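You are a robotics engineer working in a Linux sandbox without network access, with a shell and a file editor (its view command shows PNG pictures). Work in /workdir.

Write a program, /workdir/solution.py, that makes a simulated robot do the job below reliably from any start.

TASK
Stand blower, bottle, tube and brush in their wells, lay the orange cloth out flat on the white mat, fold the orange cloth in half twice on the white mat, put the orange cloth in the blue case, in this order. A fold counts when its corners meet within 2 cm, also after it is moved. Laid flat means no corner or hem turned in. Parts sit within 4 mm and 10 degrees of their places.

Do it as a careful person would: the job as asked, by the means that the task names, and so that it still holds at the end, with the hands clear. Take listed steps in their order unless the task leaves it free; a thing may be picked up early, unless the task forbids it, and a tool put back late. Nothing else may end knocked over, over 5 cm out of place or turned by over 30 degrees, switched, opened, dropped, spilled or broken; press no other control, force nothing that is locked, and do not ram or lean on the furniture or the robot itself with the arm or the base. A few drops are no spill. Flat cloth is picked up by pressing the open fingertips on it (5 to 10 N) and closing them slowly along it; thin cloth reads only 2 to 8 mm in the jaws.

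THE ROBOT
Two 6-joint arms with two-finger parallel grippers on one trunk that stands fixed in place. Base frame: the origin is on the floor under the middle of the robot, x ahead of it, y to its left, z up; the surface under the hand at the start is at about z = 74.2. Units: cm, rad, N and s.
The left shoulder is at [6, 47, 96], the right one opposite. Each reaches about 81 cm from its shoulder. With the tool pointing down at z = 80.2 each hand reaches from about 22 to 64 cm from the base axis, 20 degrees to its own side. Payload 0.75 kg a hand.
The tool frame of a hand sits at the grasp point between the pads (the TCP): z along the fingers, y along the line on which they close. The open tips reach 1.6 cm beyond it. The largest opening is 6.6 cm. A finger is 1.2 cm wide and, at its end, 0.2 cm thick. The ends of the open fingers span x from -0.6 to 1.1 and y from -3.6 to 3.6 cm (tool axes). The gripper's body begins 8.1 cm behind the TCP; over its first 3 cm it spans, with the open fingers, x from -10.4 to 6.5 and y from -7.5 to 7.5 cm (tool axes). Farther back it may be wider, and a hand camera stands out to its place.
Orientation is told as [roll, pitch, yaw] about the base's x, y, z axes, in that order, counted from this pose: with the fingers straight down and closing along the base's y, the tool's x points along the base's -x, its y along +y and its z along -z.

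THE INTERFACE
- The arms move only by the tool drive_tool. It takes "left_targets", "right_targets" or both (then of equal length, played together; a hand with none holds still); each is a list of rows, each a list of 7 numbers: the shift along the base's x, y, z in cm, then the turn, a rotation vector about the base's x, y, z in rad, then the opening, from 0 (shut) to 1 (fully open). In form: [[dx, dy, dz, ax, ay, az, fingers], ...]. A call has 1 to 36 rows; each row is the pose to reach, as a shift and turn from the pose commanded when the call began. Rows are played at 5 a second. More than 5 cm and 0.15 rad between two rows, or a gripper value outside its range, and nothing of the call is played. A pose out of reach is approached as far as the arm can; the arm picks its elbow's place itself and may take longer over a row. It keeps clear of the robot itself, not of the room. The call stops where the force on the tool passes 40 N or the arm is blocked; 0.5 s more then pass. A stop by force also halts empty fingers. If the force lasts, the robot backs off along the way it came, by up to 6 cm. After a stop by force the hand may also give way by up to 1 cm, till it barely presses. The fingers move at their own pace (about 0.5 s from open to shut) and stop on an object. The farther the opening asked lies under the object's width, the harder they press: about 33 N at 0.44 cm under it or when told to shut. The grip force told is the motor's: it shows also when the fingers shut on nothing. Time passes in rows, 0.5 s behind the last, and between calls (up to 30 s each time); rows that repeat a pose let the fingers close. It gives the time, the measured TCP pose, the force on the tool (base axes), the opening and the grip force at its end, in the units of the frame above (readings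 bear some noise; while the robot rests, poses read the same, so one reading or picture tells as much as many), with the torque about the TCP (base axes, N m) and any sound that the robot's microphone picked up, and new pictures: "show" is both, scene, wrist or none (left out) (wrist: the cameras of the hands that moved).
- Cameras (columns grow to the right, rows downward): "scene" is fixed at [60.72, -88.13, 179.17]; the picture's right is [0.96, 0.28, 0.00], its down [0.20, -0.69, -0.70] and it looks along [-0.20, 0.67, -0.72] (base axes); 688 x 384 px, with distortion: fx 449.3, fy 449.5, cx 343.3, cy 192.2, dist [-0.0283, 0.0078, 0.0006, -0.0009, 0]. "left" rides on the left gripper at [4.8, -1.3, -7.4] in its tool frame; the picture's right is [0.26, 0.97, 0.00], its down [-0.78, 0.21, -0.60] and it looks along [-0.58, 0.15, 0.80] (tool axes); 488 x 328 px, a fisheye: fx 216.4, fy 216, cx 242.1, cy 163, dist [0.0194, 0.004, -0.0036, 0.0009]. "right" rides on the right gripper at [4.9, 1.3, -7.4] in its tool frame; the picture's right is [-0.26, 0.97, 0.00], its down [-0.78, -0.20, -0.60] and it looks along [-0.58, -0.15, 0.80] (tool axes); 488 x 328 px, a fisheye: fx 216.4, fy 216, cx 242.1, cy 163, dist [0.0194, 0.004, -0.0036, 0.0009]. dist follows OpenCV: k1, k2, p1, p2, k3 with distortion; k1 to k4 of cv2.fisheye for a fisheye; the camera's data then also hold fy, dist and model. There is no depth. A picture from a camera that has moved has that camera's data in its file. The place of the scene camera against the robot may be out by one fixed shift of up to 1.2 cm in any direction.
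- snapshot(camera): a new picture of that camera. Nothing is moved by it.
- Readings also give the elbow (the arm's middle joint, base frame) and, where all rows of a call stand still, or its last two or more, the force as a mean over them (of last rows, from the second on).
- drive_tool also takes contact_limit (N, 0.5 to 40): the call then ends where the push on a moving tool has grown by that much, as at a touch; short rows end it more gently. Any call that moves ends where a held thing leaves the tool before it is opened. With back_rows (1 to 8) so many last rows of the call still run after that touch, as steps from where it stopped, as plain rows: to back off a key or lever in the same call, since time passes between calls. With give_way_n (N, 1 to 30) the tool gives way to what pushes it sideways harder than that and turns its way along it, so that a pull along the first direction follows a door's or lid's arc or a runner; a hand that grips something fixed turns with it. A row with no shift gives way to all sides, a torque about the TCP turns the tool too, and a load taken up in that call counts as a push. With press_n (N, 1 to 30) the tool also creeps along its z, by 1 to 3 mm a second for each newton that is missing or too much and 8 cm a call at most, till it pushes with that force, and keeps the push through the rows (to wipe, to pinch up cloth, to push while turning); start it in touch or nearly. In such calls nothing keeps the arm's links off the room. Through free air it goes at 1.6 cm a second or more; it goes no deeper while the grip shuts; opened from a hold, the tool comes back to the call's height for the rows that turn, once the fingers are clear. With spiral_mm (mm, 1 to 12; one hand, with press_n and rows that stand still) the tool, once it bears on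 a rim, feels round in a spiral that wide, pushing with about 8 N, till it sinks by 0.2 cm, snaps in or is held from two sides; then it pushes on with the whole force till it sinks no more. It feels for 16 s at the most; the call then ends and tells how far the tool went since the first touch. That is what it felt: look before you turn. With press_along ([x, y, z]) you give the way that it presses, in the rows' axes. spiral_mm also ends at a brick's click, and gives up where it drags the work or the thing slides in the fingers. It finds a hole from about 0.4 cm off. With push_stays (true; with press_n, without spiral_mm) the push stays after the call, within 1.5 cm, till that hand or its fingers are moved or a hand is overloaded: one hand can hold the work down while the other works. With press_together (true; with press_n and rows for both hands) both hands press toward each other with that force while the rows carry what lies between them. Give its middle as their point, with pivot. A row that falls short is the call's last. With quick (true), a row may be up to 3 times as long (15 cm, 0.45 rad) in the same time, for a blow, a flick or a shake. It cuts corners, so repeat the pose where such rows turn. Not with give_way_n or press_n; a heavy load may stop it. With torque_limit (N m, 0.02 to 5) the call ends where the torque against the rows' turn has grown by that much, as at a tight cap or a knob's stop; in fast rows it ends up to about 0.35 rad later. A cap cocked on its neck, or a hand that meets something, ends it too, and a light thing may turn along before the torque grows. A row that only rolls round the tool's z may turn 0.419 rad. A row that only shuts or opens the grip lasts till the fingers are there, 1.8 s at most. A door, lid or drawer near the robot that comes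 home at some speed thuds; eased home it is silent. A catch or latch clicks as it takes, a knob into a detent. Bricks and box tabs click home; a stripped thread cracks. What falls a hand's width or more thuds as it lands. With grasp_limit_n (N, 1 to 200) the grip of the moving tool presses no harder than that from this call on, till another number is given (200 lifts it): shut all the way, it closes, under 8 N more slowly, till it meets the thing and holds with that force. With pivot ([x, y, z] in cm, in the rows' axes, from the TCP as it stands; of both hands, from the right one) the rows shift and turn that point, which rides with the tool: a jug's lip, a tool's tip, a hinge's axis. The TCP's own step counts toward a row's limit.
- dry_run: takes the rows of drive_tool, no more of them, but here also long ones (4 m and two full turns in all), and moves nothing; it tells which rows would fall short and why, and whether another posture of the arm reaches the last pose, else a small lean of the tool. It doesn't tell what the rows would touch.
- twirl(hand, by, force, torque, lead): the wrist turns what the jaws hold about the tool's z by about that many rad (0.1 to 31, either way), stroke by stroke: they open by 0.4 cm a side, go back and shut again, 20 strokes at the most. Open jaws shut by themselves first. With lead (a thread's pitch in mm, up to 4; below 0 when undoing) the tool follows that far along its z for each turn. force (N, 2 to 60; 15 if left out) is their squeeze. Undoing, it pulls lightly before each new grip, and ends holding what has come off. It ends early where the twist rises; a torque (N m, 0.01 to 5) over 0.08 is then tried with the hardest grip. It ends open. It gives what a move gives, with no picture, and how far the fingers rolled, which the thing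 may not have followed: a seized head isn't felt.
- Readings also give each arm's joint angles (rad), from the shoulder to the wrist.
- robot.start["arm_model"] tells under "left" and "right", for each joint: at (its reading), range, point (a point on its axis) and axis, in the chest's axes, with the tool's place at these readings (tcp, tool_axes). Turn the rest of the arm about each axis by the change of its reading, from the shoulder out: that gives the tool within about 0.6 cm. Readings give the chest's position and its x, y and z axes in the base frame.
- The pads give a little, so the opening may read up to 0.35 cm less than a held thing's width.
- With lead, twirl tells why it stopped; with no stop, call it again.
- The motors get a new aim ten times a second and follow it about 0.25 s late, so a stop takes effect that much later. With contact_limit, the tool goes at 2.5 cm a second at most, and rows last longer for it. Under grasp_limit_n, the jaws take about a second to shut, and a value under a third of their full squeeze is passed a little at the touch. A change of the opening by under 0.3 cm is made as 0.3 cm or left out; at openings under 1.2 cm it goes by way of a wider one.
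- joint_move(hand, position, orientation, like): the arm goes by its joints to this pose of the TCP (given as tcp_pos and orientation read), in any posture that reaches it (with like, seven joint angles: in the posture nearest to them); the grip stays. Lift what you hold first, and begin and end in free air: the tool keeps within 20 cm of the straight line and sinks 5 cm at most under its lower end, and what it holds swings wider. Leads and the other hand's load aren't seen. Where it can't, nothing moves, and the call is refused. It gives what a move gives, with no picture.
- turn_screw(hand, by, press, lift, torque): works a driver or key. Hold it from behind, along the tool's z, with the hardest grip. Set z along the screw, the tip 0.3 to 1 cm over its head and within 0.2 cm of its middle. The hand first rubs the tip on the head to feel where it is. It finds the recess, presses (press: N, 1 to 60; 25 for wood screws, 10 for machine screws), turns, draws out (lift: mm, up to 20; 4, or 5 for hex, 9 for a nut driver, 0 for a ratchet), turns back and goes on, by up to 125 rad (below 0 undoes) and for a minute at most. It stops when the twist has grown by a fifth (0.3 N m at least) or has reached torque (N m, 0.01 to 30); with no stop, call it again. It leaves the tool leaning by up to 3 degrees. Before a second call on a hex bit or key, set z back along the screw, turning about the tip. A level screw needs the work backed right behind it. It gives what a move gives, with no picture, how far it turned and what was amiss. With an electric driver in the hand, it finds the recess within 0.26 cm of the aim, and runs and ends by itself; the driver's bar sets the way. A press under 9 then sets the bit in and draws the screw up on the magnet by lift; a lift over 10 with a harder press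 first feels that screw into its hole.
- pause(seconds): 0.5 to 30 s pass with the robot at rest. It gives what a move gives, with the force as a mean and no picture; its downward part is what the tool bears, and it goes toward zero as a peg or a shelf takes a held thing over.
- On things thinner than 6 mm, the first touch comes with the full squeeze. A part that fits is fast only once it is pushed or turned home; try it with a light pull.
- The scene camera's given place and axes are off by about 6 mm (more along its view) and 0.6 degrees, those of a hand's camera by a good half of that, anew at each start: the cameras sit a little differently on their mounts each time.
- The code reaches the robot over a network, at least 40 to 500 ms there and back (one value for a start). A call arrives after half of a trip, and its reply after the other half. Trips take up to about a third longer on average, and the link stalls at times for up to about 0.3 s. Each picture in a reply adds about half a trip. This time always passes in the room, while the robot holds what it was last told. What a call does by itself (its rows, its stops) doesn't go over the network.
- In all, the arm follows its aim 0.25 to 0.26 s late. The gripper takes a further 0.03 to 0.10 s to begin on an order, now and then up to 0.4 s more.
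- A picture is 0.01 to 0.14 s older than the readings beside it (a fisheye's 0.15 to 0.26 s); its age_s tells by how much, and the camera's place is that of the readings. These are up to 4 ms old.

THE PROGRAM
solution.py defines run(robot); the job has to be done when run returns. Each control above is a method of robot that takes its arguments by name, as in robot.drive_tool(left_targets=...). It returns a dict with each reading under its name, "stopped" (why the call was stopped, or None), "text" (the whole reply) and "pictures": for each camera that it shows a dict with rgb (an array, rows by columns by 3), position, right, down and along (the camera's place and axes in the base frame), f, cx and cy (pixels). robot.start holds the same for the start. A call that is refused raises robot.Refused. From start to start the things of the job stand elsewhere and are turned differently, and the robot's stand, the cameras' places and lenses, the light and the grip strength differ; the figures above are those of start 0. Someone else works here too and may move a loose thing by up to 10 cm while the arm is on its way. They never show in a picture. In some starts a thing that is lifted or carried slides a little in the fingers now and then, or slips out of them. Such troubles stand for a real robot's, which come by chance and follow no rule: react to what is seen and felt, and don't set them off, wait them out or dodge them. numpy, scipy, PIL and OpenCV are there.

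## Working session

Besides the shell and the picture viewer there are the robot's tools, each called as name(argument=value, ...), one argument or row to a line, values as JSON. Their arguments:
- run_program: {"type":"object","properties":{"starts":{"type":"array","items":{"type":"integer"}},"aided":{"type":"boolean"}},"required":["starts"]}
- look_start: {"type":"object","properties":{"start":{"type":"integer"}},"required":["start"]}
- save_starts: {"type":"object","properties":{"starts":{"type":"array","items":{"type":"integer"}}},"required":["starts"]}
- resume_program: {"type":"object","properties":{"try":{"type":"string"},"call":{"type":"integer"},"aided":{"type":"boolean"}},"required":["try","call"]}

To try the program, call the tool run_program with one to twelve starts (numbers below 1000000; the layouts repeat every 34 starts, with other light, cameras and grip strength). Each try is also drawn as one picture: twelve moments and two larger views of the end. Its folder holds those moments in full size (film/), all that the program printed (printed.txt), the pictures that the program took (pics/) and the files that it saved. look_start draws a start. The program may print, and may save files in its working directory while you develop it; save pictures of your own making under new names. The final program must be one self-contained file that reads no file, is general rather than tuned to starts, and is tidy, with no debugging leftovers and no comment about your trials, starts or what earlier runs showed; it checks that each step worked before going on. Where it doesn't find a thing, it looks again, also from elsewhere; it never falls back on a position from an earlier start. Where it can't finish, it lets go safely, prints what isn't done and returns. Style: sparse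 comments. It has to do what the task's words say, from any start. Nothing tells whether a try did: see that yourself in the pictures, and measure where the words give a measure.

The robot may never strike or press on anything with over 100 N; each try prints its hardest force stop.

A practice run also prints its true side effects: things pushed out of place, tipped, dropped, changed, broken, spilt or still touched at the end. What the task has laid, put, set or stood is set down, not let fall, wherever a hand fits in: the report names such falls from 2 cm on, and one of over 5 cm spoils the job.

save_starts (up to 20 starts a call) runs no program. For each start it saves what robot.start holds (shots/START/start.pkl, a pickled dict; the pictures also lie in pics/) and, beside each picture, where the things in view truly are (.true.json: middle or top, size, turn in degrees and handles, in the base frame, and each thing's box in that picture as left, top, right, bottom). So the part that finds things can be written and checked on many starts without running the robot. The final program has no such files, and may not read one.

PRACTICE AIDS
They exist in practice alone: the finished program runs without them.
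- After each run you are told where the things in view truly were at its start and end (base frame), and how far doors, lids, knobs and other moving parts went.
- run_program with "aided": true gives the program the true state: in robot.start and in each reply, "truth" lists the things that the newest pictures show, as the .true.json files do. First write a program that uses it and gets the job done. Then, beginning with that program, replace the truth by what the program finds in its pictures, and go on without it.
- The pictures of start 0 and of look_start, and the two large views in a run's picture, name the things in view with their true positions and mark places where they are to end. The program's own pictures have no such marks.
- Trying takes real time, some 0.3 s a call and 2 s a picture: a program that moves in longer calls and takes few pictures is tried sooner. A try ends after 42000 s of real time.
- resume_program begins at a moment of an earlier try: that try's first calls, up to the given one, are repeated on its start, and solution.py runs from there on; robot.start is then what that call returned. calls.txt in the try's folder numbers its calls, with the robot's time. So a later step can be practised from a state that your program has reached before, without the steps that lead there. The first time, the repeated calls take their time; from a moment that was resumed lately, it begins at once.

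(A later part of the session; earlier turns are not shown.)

View /workdir/v/a.png

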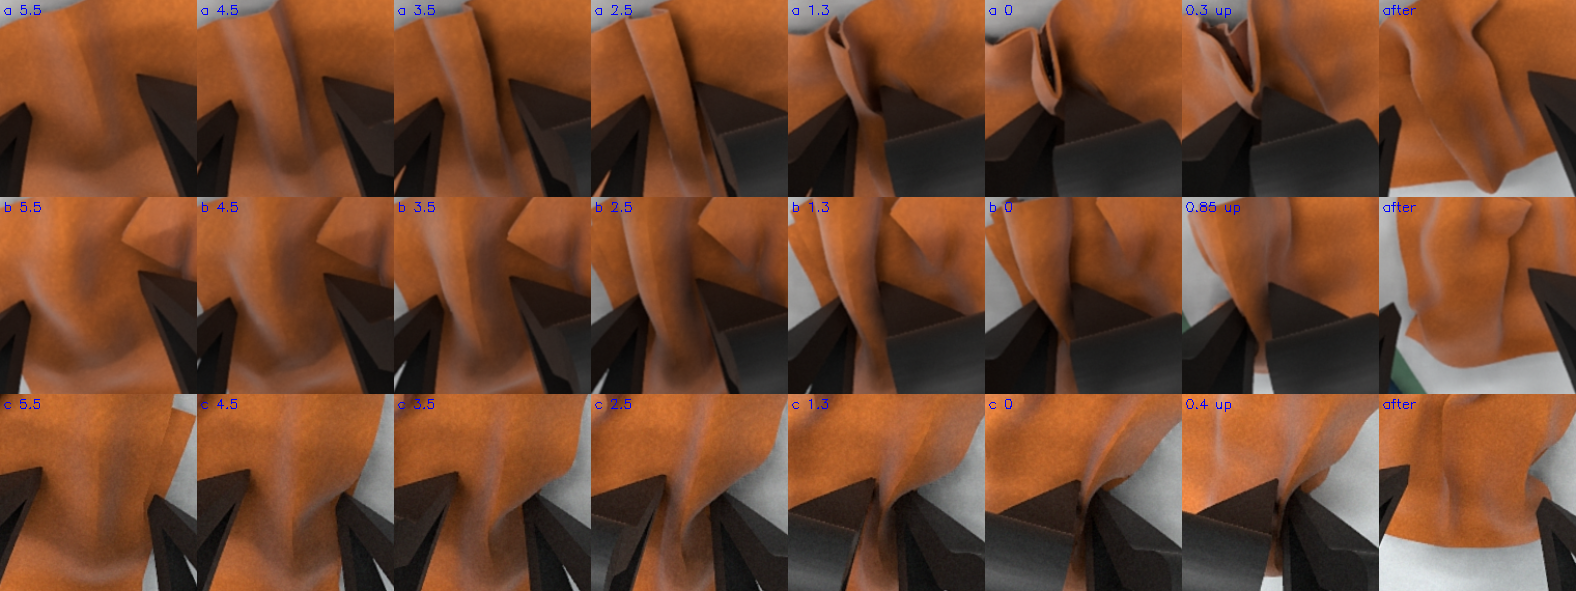

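```bash
cd /workdir && wc -l src/*.py && cat build.sh && cat src/a_core.py
```

```text
   649 src/a_core.py
    90 src/b_survey.py
   217 src/c_things.py
   487 src/d_items.py
   128 src/e_outline.py
   317 src/f_cloth.py
    86 src/g_fold.py
    65 src/h_job.py
    15 src/z_run.py
  2054 total
#!/bin/bash
# usage: build.sh [experiment.py]
cd /workdir
if [ -n "$1" ]; then cat src/[a-y]_*.py dev.py "$1" > solution.py; else cat src/[a-z]_*.py | grep -v "#D$" > solution.py; fi
cat src/[a-y]_*.py dev.py > lib.py
python3 -c "import ast;ast.parse(open('solution.py').read())"
"""Packs a cleaning kit: four items into their wells, then a cloth, spread and folded twice, into the case."""
import copy
import itertools

import cv2
import numpy as np
from scipy import ndimage, optimize
from scipy.spatial.transform import Rotation

TABLE_Z, MAT_Z = 74.0, 74.2
MAT_HALF = 19.5
NEAR_EDGE, FAR_WALL, SIDE_WALL = -23.5, 31.5, 61.5  # the table's bounds, from the middle of the mat
STAND_X, STAND_Z = 18.0, 83.4  # the front edge of the plate that carries the arms
UP = np.array([0.0, 0.0, 1.0])
TOOL_DOWN = np.diag([-1.0, 1.0, -1.0])
JOINTS = [0, 1, 3, 4, 5, 6]
FULL_OPEN = 6.6
HAND_LENGTH, EASY_REACH = 21.6, 57.5
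TIP = np.array([0.26, 0.0, 1.6])


class Trouble(Exception):
    """A step that cannot be done."""


class OutOfReach(Trouble):
    pass


# ---------------------------------------------------------------- geometry

def rot(vector):
    return cv2.Rodrigues(np.asarray(vector, float))[0]


def rotvec(matrix):
    return Rotation.from_matrix(matrix).as_rotvec()


def orthonormal(matrix):
    u, _, v = np.linalg.svd(np.asarray(matrix, float))
    return u @ v


def norm(v):
    return np.linalg.norm(v, axis=-1)


def unit(v):
    v = np.asarray(v, float)
    return v / (norm(v)[..., None] + 1e-12)


def at_height(xy, z):
    xy = np.asarray(xy, float)
    return np.concatenate([xy[..., :2], np.broadcast_to(z, xy.shape[:-1])[..., None]], -1)


def heading(angle):
    return np.array([np.cos(angle), np.sin(angle), 0.0])


def bearing(v):
    return np.arctan2(v[1], v[0])


def cross(a, b):
    return a[..., 0] * b[..., 1] - a[..., 1] * b[..., 0]


def wrap(angle, period=2 * np.pi):
    return (angle + period / 2) % period - period / 2


def attitude(yaw, tilt=0.0, roll=0.0):
    """Fingers down, swung by tilt towards the bearing yaw, then rolled about their own axis."""
    return rot(UP * yaw) @ rot([0, -tilt, 0]) @ rot(UP * roll) @ TOOL_DOWN


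def sample(image, uv):
    uv = np.asarray(uv, np.float32)
    flat = uv.reshape(-1, 1, 2) if uv.ndim != 3 else uv
    out = cv2.remap(image, flat, None, cv2.INTER_LINEAR, borderValue=(np.nan,) * 4)
    return out.reshape(uv.shape[:-1] + image.shape[2:])


def peak(profile, score=None):
    """Sub-sample place and height of each row's maximum."""
    score = np.nan_to_num(profile if score is None else score)
    rows = np.arange(len(profile))
    j = np.clip(score.argmax(1), 1, profile.shape[1] - 2)
    a, b, c = (np.nan_to_num(profile[rows, j + k]) for k in (-1, 0, 1))
    shift = np.clip(0.5 * (a - c) / np.minimum(a - 2 * b + c, -1e-6), -1, 1)
    return j + shift, np.where((b >= a) & (b >= c), score[rows, j], 0)


# ---------------------------------------------------------------- cameras

BLACK, WHITE, GREEN, TEAL, YELLOW, ORANGE, RED, BLUE = range(8)
# each colour as it is lit plainly, with a sheen, and in shade
PALETTE = np.array([[(32, 32, 32)] * 3, [(130, 130, 130)] * 3, [(82, 116, 95), (82, 116, 95), (40, 58, 46)],
                    [(35, 105, 102), (110, 152, 150), (32, 58, 56)], [(137, 115, 29), (190, 172, 100), (70, 58, 18)],
                    [(165, 88, 38), (190, 125, 85), (80, 42, 18)], [(100, 38, 32), (150, 90, 84), (55, 24, 21)],
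                    [(70, 105, 155), (110, 135, 170), (25, 45, 75)]], np.float32)


def tint(rgb):
    level = rgb.mean(-1, keepdims=True)
    return np.concatenate([(rgb - level) / (3 * level + 12), 0.08 * np.log(np.clip(level, 32, 130))], -1)


def likeness(rgb):
    """How much each pixel is of each colour of the palette."""
    tints = tint(PALETTE).reshape(-1, 4)
    score = (tint(rgb) @ tints.T - 0.5 * norm(tints) ** 2) / 0.03**2
    score = np.exp(score.reshape(rgb.shape[:-1] + PALETTE.shape[:2]).max(-1) - score.max(-1, keepdims=True))
    return score / score.sum(-1, keepdims=True)


class View:
    """A picture with the pose of its camera."""

    def __init__(self, picture):
        self.rgb = picture["rgb"]
        self.p = np.array(picture["position"], float)
        self.R = orthonormal(np.array([picture["right"], picture["down"], picture["along"]]).T)
        self.f = np.array([picture["f"], picture.get("fy", picture["f"])])
        self.c = np.array([picture["cx"], picture["cy"]])
        self.dist = np.r_[picture.get("dist", []), np.zeros(5)]
        self.fisheye = picture.get("model") == "fisheye"
        self.white = np.ones(3)
        self.hidden = None

    def placed(self, p, R):
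        view = copy.copy(self)
        view.p, view.R = p, R
        return view

    def project(self, points):
        X = (np.asarray(points, float) - self.p) @ self.R
        k = self.dist
        if self.fisheye:
            r = np.hypot(X[..., 0], X[..., 1]) + 1e-9
            t = np.minimum(np.arctan2(r, X[..., 2]), 1.6)
            bent = t * (1 + t**2 * (k[0] + t**2 * (k[1] + t**2 * (k[2] + t**2 * k[3]))))
            return X[..., :2] * (bent / r)[..., None] * self.f + self.c
        depth = np.maximum(X[..., 2], 1.0)
        x, y = np.clip(X[..., 0] / depth, -2, 2), np.clip(X[..., 1] / depth, -2, 2)
        r2 = x * x + y * y
        s = 1 + r2 * (k[0] + r2 * (k[1] + r2 * k[4]))
        return np.stack([x * s + 2 * k[2] * x * y + k[3] * (r2 + 2 * x * x),
                         y * s + k[2] * (r2 + 2 * y * y) + 2 * k[3] * x * y], -1) * self.f + self.c

    def rays(self, uv):
        m = (np.asarray(uv, float) - self.c) / self.f
        k = self.dist
        if self.fisheye:
            t = r = norm(m) + 1e-9
            for _ in range(5):
                t = r / (1 + t**2 * (k[0] + t**2 * (k[1] + t**2 * (k[2] + t**2 * k[3]))))
            return np.concatenate([m * (np.sin(t) / r)[..., None], np.cos(t)[..., None]], -1) @ self.R.T
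        x, y = m[..., 0], m[..., 1]
        for _ in range(5):
            r2 = x * x + y * y
            s = 1 + r2 * (k[0] + r2 * (k[1] + r2 * k[4]))
            x, y = ((m[..., 0] - 2 * k[2] * x * y - k[3] * (r2 + 2 * x * x)) / s,
                    (m[..., 1] - k[2] * (r2 + 2 * y * y) - 2 * k[3] * x * y) / s)
        return unit(np.stack([x, y, np.ones_like(x)], -1)) @ self.R.T

    def on_plane(self, uv, z):
        ray = self.rays(uv)
        return self.p + ray * ((z - self.p[2]) / np.minimum(ray[..., 2], -1e-3))[..., None]

    def colours(self, blur=0.7):
        rgb = cv2.GaussianBlur(self.rgb.astype(np.float32), (0, 0), blur) / self.white.astype(np.float32)
        if self.hidden is not None:
            rgb[self.hidden] = np.nan
        return rgb

    def across(self, points, tangents, reach):
        """Pixel strips that cross an outline from its left to its right."""
        uv = self.project(points)
        t = unit(self.project(points + 0.02 * unit(tangents)) - uv)
        normal = np.c_[-t[:, 1], t[:, 0]]
        steps = np.arange(-reach, reach + 0.1, 0.5)
        return uv, normal, steps, uv[:, None] + normal[:, None] * steps[None, :, None]

    def edges(self, points, outward, colours, reach):
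        """Looks near these points for where their colours end; gives which were found, the pixels and normals."""
        uv, normal, steps, strips = self.across(points, np.cross(outward, points - self.p), reach + 4)
        rgb = sample(self.colours(0.5), strips)
        change = norm(rgb[:, 10:-6] - rgb[:, 6:-10])
        ends = (change > 7) & (change >= ndimage.maximum_filter1d(change, 3))
        if colours is not None:
            inner, outer = rgb[:, 4:-12] + 4, rgb[:, 12:-4] + 4
            brighter = np.log(inner.mean(-1) / outer.mean(-1)) * np.where(colours == BLACK, -1, 1)[:, None]
            richer = ((tint(inner) - tint(outer))[..., :3] * unit(tint(PALETTE[colours, :1])[..., :3])).sum(-1)
            ends &= np.where(colours[:, None] <= WHITE, brighter > 0.12, richer > 0.02)
        j, height = peak(change, np.where(ends, np.sqrt(change) * (1 - 0.05 * np.abs(steps[8:-8])), 0))
        return height > 0, uv + normal * (steps[8] + 0.5 * j)[:, None], normal


def greenness(rgb):
    return (rgb[..., 1] - rgb[..., 0]) / (rgb.sum(-1) + 20)


class Grid:
    """A top view of a level plane; rows run along x and columns along y."""

    def __init__(self, centre, half, step):
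        half = np.broadcast_to(half, 2)
        self.step = step
        self.origin = np.asarray(centre[:2], float) - half
        self.shape = tuple(int(round(2 * h / step)) + 1 for h in half)
        self.xy = self.origin + step * np.stack(np.indices(self.shape), -1)

    def draw(self, view, image, z):
        return sample(image, view.project(at_height(self.xy, z)))

    def cell(self, xy):
        return (np.asarray(xy)[..., :2] - self.origin) / self.step


# ---------------------------------------------------------------- the mat as a landmark

class Mat:
    def __init__(self, centre, yaw):
        self.centre, self.yaw = at_height(centre, MAT_Z), yaw
        self.R = rot(UP * yaw)
        along = np.arange(-17, 17.1)
        sides = [heading(yaw + k * np.pi / 2) for k in range(4)]
        self.edge = np.vstack([self.centre + MAT_HALF * n + np.outer(along, np.cross(n, UP)) for n in sides])
        self.tangent = np.repeat([np.cross(n, UP) for n in sides], len(along), 0)

    def point(self, x, y, z=0.0):
        return self.centre + self.R @ np.array([x, y, z], float)

    def local(self, points):
        return (at_height(points, MAT_Z) - self.centre) @ self.R[:, :2]

    def ground(self, points):
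        return np.where(np.abs(self.local(points)).max(-1) < MAT_HALF, MAT_Z, TABLE_Z)

    def on_table(self, points, margin=0.0):
        x, y = np.moveaxis(self.local(points), -1, 0)
        return (x > NEAR_EDGE + margin) & (x < FAR_WALL - margin) & (np.abs(y) < SIDE_WALL - margin)

    @classmethod
    def find(cls, views):
        """The best match of a white square in a green surround, or None."""
        grid = Grid((48, 0), (50, 60), 0.5)
        evidence = np.zeros((2,) + grid.shape, np.float32)
        for view in views:
            top = np.nan_to_num(grid.draw(view, view.colours(), MAT_Z))
            green = (greenness(top) > 0.075) & (top[..., 1] > top[..., 2])
            white = ~green & (top.min(-1) > 0.7 * top.max(-1)) & (top.min(-1) > 0.62 * np.percentile(top.min(-1), 95))
            evidence += np.array([white, green]) * (1.0 if view.fisheye else 2.0)
        offsets = Grid((0, 0), 30, 0.5).xy
        best = (0.0, None, None)
        for yaw in np.radians(np.arange(-44, 46, 2)):
            reach = np.abs(offsets @ rot(UP * yaw)[:2, :2]).max(-1)
            inner = ((reach > MAT_HALF - 4) & (reach < MAT_HALF)).astype(np.float32)
            outer = ((reach > MAT_HALF) & (reach < MAT_HALF + 3)).astype(np.float32)
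            sums = [cv2.filter2D(evidence[0] - evidence[1], -1, k / k.sum(), borderType=cv2.BORDER_CONSTANT)
                    for k in (inner, -outer)]
            score = np.minimum(sums[0], -sums[1]) + 0.5 * (sums[0] - sums[1])
            i = np.unravel_index(score.argmax(), score.shape)
            if score[i] > best[0]:
                best = (score[i], grid.xy[i], yaw)
        return cls(best[1], best[2]) if best[0] > 0.5 else None

    def edges_in(self, view, reach):
        """Edge points of the mat, the pixels where they show, and the edge normals there."""
        uv, normal, steps, strips = view.across(self.edge, self.tangent, reach + 4)
        rgb = sample(view.colours(), strips)
        red, green = rgb[..., 0], greenness(rgb)
        fits = ((green[:, :-12] - green[:, 12:] > 0.05) & (green[:, :-12] > 0.07) & (np.abs(green[:, 12:]) < 0.07)
                & (red[:, 12:] > 1.5 * red[:, :-12]) & (red[:, :-12] > 15) & (rgb[:, :-12, 1] > rgb[:, :-12, 2]))
        rise = red[:, 8:-4] - red[:, 4:-8]
        j, height = peak(rise, np.where(fits, rise, 0))
        found = height > 8
        return self.edge[found], (uv + normal * (steps[6] + 0.5 * j)[:, None])[found], normal[found]

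    def white_in(self, view):
        inside = self.centre + 0.85 * (self.edge - self.centre)
        rgb = sample(view.rgb.astype(np.float32), view.project(inside))
        rgb = rgb[(rgb.min(-1) > 70) & (rgb.min(-1) > 0.7 * rgb.max(-1)) & (rgb.max(-1) < 250)]
        return rgb / rgb.mean(-1, keepdims=True)


def finger_outline():
    """Points and tangents on the outline of the open fingertips, in tool axes."""
    runs = (([-0.22, 3.33, 1.59], [0.74, 3.33, 1.59], np.linspace(0.25, 0.75, 6), -1),
            ([-0.22, 3.33, 1.59], [-0.574, 3.425, 0.59], np.linspace(0.3, 3, 10), 1),
            ([0.74, 3.586, 1.59], [0.947, 4.005, 0.59], np.linspace(0.3, 2.5, 10), -1))
    points, tangents = [], []
    for side in (-1, 1):
        for a, b, steps, sense in runs:
            a, b = np.multiply(a, [1, side, 1]), np.multiply(b, [1, side, 1])
            points += [a + (b - a) * t for t in steps]
            tangents += [(b - a) * sense * side] * len(steps)
    return np.array(points), np.array(tangents)


# ---------------------------------------------------------------- one arm

class Arm:
    """Kinematics, calibration and motion of one arm. Poses are true TCP poses unless named nominal."""

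    # joint zeros, base shift, base tilt, link lengths, camera shift, camera turn, tool shift
    PRIOR = np.r_[0.04, 0.015, 0.015, [0.04] * 3, 2.0, 2.0, 0.6, [0.01] * 2, [0.2] * 2, [0.5] * 3, [0.006] * 3, [0.05] * 3]
    FRICTION = np.array([2.0, 19.5, 5.5, 2.0, 3.5, 1.0]) / 1000

    def __init__(self, rig, name):
        self.rig, self.name = rig, name
        self.side = 1 if name == "left" else -1
        start = rig.reading
        model = start["arm_model"][name]
        chest, axes = np.array(start["chest position"]), orthonormal(np.array(start["chest axes"]).T)
        self.q0 = np.array(model["at"])[JOINTS]
        self.limits = np.array(model["range"])[JOINTS]
        self.points = chest + np.array(model["point"])[JOINTS] @ axes.T
        self.axes = unit(np.array(model["axis"])[JOINTS]) @ axes.T
        self.p0, self.R0 = chest + axes @ model["tcp"], axes @ orthonormal(np.array(model["tool_axes"]).T)
        self.shoulder = self.points[1]
        self.errors = np.zeros(len(self.PRIOR))
        self.play = np.zeros(6)
        self.grip = 1.0
        self.white = np.ones(3)
        self.hidden = None
        self.mount = None
        self.sightings = []
        self.finger_edges = None

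    # -- model

    @property
    def q(self):
        return np.array(self.rig.reading[self.name + "_joint angles"])[JOINTS]

    @property
    def opening(self):
        return self.rig.reading[self.name + "_opening"]

    @property
    def pose(self):
        return self.forward(self.q)[:2]
< truncated lines 365-386 >
...e[9], e[10], 0])
        t = self.shoulder - R @ self.shoulder + e[6:9]
        points, axes = np.empty((6, 3)), np.empty((6, 3))
        for i in range(6):
            if i in (2, 3):
                t = t + R @ unit(self.points[i] - self.points[i - 1]) * e[9 + i]
            points[i], axes[i] = R @ self.points[i] + t, R @ self.axes[i]
            R = R @ rot(self.axes[i] * (q[i] + e[i] - self.q0[i]))
            t = points[i] - R @ self.points[i]
        return R @ (self.p0 + self.R0 @ e[19:22]) + t, R @ self.R0, points, axes

    def nominal(self, q):
        return self.forward(q, np.zeros_like(self.errors))[:2]

    def inverse(self, p, R, q=None, slack=False):
        """Joint readings for a pose, well inside the joints' ranges, or None; with slack, near enough will do."""
        if q is None:
            yaw = bearing(p - 20 * R[:, 2] - self.shoulder)
            roll = rotvec(attitude(yaw).T @ R)[2]
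            q = np.array([-self.side * yaw, 0.3, 1.3, 0, 1.2, roll * np.sign(self.axes[5] @ self.R0[:, 2])])
        low, high = self.limits[:, 0] + 0.08, self.limits[:, 1] - 0.08
        low[2] = 0.3 if slack else 0.45
        for _ in range(25):
            now, turn, points, axes = self.forward(q)
            miss = np.r_[p - now, 20 * rotvec(R @ turn.T)]
            if np.abs(miss).max() < 0.005:
                return q
            J = np.vstack([np.cross(axes, now - points).T, 20 * axes.T])
            step = np.linalg.solve(J.T @ J + 0.05 * np.eye(6), J.T @ miss)
            q = np.clip(q + step * min(1, 0.5 / np.abs(step).max()), low, high)
        return q if slack and np.abs(miss).max() < 1.5 else None

    def leaning(self, tip, closing, leans):
        """The first of these leans (level vectors, rad) that leaves the arm an easy reach, else the best."""
        tilts = norm(leans)[:, None]
        along = unit(leans) * np.sin(tilts) - UP * np.cos(tilts)
        wrist = tip - HAND_LENGTH * along - self.shoulder - self.errors[6:9]
        reach = norm(wrist) + 0.25 * np.maximum(0.0, -wrist[:, 2])
        best = np.argmin(np.maximum(reach, EASY_REACH))
        z = along[best]
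        y = unit(np.cross(z, heading(closing + np.pi / 2)))
        R = np.array([np.cross(y, z), y, z]).T
        return (tip - R @ TIP, R), reach[best]

    def hand(self, tip, closing, lean=np.zeros(3)):
        """A pose with the fingertips at tip and tool y along the bearing closing, leaning out as far as the reach needs."""
        outward = heading(bearing(tip - self.shoulder))
        return self.leaning(tip, closing, lean + np.outer(np.linspace(0, 1.3, 200), outward))[0]

    def level_hand(self, tip, closing, lean=np.zeros(3)):
        """As hand, but with both fingertips at one height; None where no such pose reaches."""
        across = heading(closing + np.pi / 2)
        outward = across * np.sign(across @ (tip - self.shoulder))
        pose, reach = self.leaning(tip, closing, np.outer(np.arange(lean @ outward, 0.76, 0.02), outward))
        return pose if reach < EASY_REACH + 0.8 else None

    def reach(self, pose):
        """How far the wrist lies from the shoulder."""
        p, R = pose
        return norm(p + R @ TIP - HAND_LENGTH * R[:, 2] - self.shoulder - self.errors[6:9])

    def reaches(self, *poses):
        """Whether these poses keep the elbow and the wrist bent."""
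        return all(self.reach(pose) < EASY_REACH + 0.8 and (q := self.inverse(*pose)) is not None and q[4] > 0.17 for pose in poses)

    def camera(self, p, R, errors=None):
        e = self.errors if errors is None else errors
        return p + R @ (self.mount[0] + e[13:16]), R @ rot(e[16:19]) @ self.mount[1]

    def view(self, reading):
        view = View(reading["pictures"][self.name])
        view.q = np.array(reading[self.name + "_joint angles"])[JOINTS]
        view.opening = reading[self.name + "_opening"]
        view.white = self.white
        p, R = self.nominal(view.q)
        if self.mount is None:
            self.mount = R.T @ (view.p - p), R.T @ view.R
        view.hidden = self.hidden if view.opening > FULL_OPEN - 0.3 else None
        # the camera's given place is finer than the joint readings
        _, _, points, axes = self.forward(view.q, np.zeros_like(self.errors))
        J = np.vstack([np.cross(axes, view.p - points).T, 20 * axes.T])
        miss = np.r_[view.p - p - R @ self.mount[0], 20 * rotvec(view.R @ (R @ self.mount[1]).T)]
        view.q = view.q + np.linalg.solve(J.T @ J + 25 * np.eye(6), J.T @ miss)
        return self.corrected(view)

    def corrected(self, view, errors=None):
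        tool = self.forward(view.q, errors)[:2]
        view = view.placed(*self.camera(*tool, errors))
        view.tool = tool
        return view

    # -- calibration

    def fit(self, scale):
        def misses(e):
            parts = [e / self.PRIOR * scale]
            for view, (points, pixels, normal) in self.sightings:
                parts.append(0.5 * ((self.corrected(view, e).project(points) - pixels) * normal).sum(1))
            if self.finger_edges:
                view, points, pixels, normal = self.finger_edges
                seen = view.placed(*self.camera(np.zeros(3), np.eye(3), e)).project(points)
                parts.append(0.7 * ((seen - pixels) * normal).sum(1))
            return np.concatenate(parts)

        for _ in range(3):
            r = misses(self.errors)
            J = np.array([misses(self.errors + d) - r for d in np.diag(self.PRIOR * 0.01)]).T / 0.01
            weight = 1 / (1 + (r / scale) ** 2)
            weight[:len(self.PRIOR)] = 1
            self.errors = self.errors - self.PRIOR * np.linalg.solve(J.T * weight @ J, J.T * weight @ r)
        return np.median(np.abs(r[len(self.PRIOR):])) * 2

    def calibrate(self, views, mat):
        """Fits the arm's errors to the mat's edges and the outline of the fingers; gives the miss in pixels."""
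        backdrop = np.percentile([view.rgb.mean(-1) for view in views], 80, axis=0).astype(np.float32)
        backdrop = cv2.GaussianBlur(backdrop, (0, 0), 0.7)
        outline, tangents = finger_outline()
        for reach in (45, 25, 12, 5, 3):
            self.sightings = [(view, mat.edges_in(self.corrected(view), reach)) for view in views]
            if reach < 30:
                in_hand = views[0].placed(*self.camera(np.zeros(3), np.eye(3)))
                uv, normal, steps, strips = in_hand.across(outline, tangents, reach + 1)
                grey = sample(backdrop, strips)
                j, height = peak(grey[:, 4:] - grey[:, :-4])
                found = height > 8
                pixels = uv + normal * (steps[2] + 0.5 * j)[:, None]
                self.finger_edges = views[0], outline[found], pixels[found], normal[found]
            miss = self.fit(reach / 10)
        blobs = ndimage.label(backdrop < 0.4 * np.percentile(backdrop, 90))[0]
        rim = np.r_[blobs[-1], blobs[:, 0], blobs[:, -1]]
        self.hidden = ndimage.binary_dilation(ndimage.binary_fill_holes(np.isin(blobs, rim[rim > 0])), iterations=3)
        whites = np.vstack([mat.white_in(self.corrected(view)) for view in views])
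        if len(whites) > 20:
            self.white = np.median(whites, 0)
        return miss if sum(len(s[1][0]) for s in self.sightings) > 150 else np.inf

    # -- motion

    def lead(self, q, play):
        """How far the joints must be told past q to get there against sag and friction."""
        _, _, points, _ = self.forward(q)
        arm = norm((0.45 * points[2] + 0.55 * points[5] - self.shoulder)[:2])
        return q + self.FRICTION * play - np.array([0, 0.0006 * arm, 0, 0, 0, 0])

    def sweep(self, start, end, shares):
        """Poses on the way between two, swung about the shoulder and with the wrist kept off its stop."""
        ends = []
        for p, R in (start, end):
            yaw = bearing(p - self.shoulder)
            R = rot(-UP * yaw) @ R
            lean = unit(np.cross(R[:, 2], UP)) * np.arccos(np.clip(-R[2, 2], -1, 1))
            ends.append(np.r_[yaw, norm((p - self.shoulder)[:2]), p[2], lean, rotvec(rot(-lean) @ R @ TOOL_DOWN)[2]])
        change = ends[1] - ends[0]
        if abs(wrap(change[-1])) < 0.6:
            change[-1] = wrap(change[-1])
        return [(at_height(self.shoulder + x[1] * heading(x[0]), x[2]), rot(UP * x[0]) @ rot(x[3:6]) @ attitude(x[6]))
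                for x in ends[0] + np.outer(shares, change)]

    def passes(self, start, end):
        return self.reaches(*self.sweep(start, end, np.linspace(0.1, 0.9, 9)))

    def rows(self, poses, grips):
        """Rows of drive_tool that take the true tool through these poses, with the joints and their play at the end."""
        q, play = self.q, self.play
        p0, R0 = self.nominal(self.lead(q, play))
        rows, last = [], np.zeros(6)
        for (p, R), grip in zip(poses, grips):
            ahead = self.inverse(p, R, q, slack=True)
            if ahead is None:
                raise OutOfReach(f"the {self.name} hand cannot reach {np.round(p)}")
            play = np.clip(play + (ahead - q) / np.maximum(0.15 * self.FRICTION, 0.001), -1, 1)
            q = ahead
            p, R = self.nominal(self.lead(q, play))
            step = np.r_[p - p0, rotvec(R @ R0.T)] - last
            last = last + step / max(1, norm(step[:3]) / 4.9, norm(step[3:]) / 0.145)
            rows.append([*map(float, last), float(grip)])
        return rows, q, play


class Rig:
    """The robot: both arms, their cameras and the scene camera."""

    def __init__(self, robot):
        self.robot = robot
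        self.reading = robot.start
        self.left, self.right = Arm(self, "left"), Arm(self, "right")
        self.arms = self.left, self.right
        self.scene_pose = None
        self.scene_white = np.ones(3)

    def call(self, tool, **arguments):
        try:
            reply = getattr(self.robot, tool)(**arguments)
        except self.robot.Refused as refusal:
            raise Trouble(f"{tool} was refused: {refusal}") from refusal
        self.reading = {**self.reading, **reply}
        return reply

    def look(self, arm):
        return arm.view({**self.reading, **self.call("snapshot", camera=arm.name)})

    def scene(self, reply=None):
        view = View((reply or self.call("snapshot", camera="scene"))["pictures"]["scene"])
        view.white = self.scene_white
        return view.placed(*self.scene_pose) if self.scene_pose else view

    def follow(self, paths, grips=None, rest=1, **options):
        """Plays equally long lists of poses, one for each arm; gives the reason for a stop, if any."""
        grips = grips or {}
        paths = {arm: list(path) + [path[-1]] * rest for arm, path in paths.items()}
        count = len(next(iter(paths.values())))
        openings = {arm: np.r_[np.linspace(arm.grip, grips.get(arm, arm.grip), count - rest + 1)[1:],
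                               [grips.get(arm, arm.grip)] * rest] for arm in paths}
        for arm, path in paths.items():
            if count > 36:
                arm.rows(path, openings[arm])
        for part in np.array_split(np.arange(count), -(-count // 36)):
            before = {arm: arm.q for arm in paths}
            plans = {arm: arm.rows([path[i] for i in part], openings[arm][part]) for arm, path in paths.items()}
            reply = self.call("drive_tool", **{arm.name + "_targets": plan[0] for arm, plan in plans.items()}, **options)
            for arm, (_, q, play) in plans.items():
                # a joint that has not moved has only taken up play
                taken_up = np.clip(play + (q - arm.q) / arm.FRICTION, -1, 1)
                arm.play = play if reply["stopped"] else np.where(np.abs(arm.q - before[arm]) > 0.005, play, taken_up)
                arm.grip = openings[arm][part[-1]]
            if reply["stopped"]:
                return reply["stopped"]
        return None

    def move(self, routes, grips=None, step=2.5, rest=1, **options):
        """Sweeps each arm through its list of poses, all in step."""
        def rows_for(arm, leg):
            poses = arm.sweep(*routes[arm][leg:leg + 2], np.linspace(0, 1, 7))
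            return 6 * max(max(norm(b[0] - a[0]) / step, norm(rotvec(b[1] @ a[1].T)) / min(0.1, 0.06 * step))
                           for a, b in zip(poses, poses[1:]))

        routes = {arm: [arm.pose] + list(route) for arm, route in routes.items()}
        paths = {arm: [] for arm in routes}
        for leg in range(len(next(iter(routes.values()))) - 1):
            shares = np.linspace(0, 1, int(max(rows_for(arm, leg) for arm in routes)) + 2)[1:]
            for arm, route in routes.items():
                paths[arm] += arm.sweep(*route[leg:leg + 2], shares)
        return self.follow(paths, grips, rest, **options)

    def trace(self, routes, grips=None, step=2.0, rest=1, leans=None, **options):
        """Moves the fingertips through lists of (point, bearing of closing), all in step."""
        nodes, leans = {}, {**dict.fromkeys(routes, np.zeros(3)), **(leans or {})}
        for arm, route in routes.items():
            closing = route[0][1] + wrap(arm.closing - route[0][1])
            nodes[arm] = np.array([[*arm.tip, closing]] + [[*point, angle] for point, angle in route])
        misfit = {arm: rotvec(arm.pose[1] @ arm.hand(n[0, :3], n[0, 3], leans[arm])[1].T) for arm, n in nodes.items()}
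        rows = np.max([np.maximum(norm(np.diff(n[:, :3], axis=0)) / step, np.abs(np.diff(n[:, 3])) / 0.09)
                       for n in nodes.values()], axis=0)
        rows[0] = max(rows[0], max(norm(m) for m in misfit.values()) / 0.08, 1)
        marks = np.r_[0, np.cumsum(rows)]
        times = np.linspace(0, marks[-1], int(marks[-1]) + 2)[1:]
        paths = {arm: [] for arm in routes}
        for arm, n in nodes.items():
            for time in times:
                node = np.array([np.interp(time, marks, column) for column in n.T])
                R = rot(misfit[arm] * max(0, 1 - time / marks[1])) @ arm.hand(node[:3], node[3], leans[arm])[1]
                paths[arm].append((node[:3] - R @ TIP, R))
        return self.follow(paths, grips, rest, **options)

    def go(self, arm, *poses, grip=None, **options):
        return self.move({arm: poses}, None if grip is None else {arm: grip}, **options)

    def lower(self, arm, pose, heights, **options):
        """Comes down towards a pose in stages, each of which corrects what friction left of the last."""
        for height in heights:
            if self.go(arm, (pose[0] + height * UP, pose[1]), step=0.8, **options):
                return False
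        return True

    def fingers(self, grips, rows=2, **options):
        """Sets the openings and leaves the arms as they are."""
        targets = {arm.name + "_targets": [[0.0] * 6 + [float(g)] for g in np.r_[np.linspace(arm.grip, grip, rows + 1)[1:], grip]]
                   for arm, grip in grips.items()}
        for arm, grip in grips.items():
            arm.grip = grip
        return self.call("drive_tool", **targets, **options)
```

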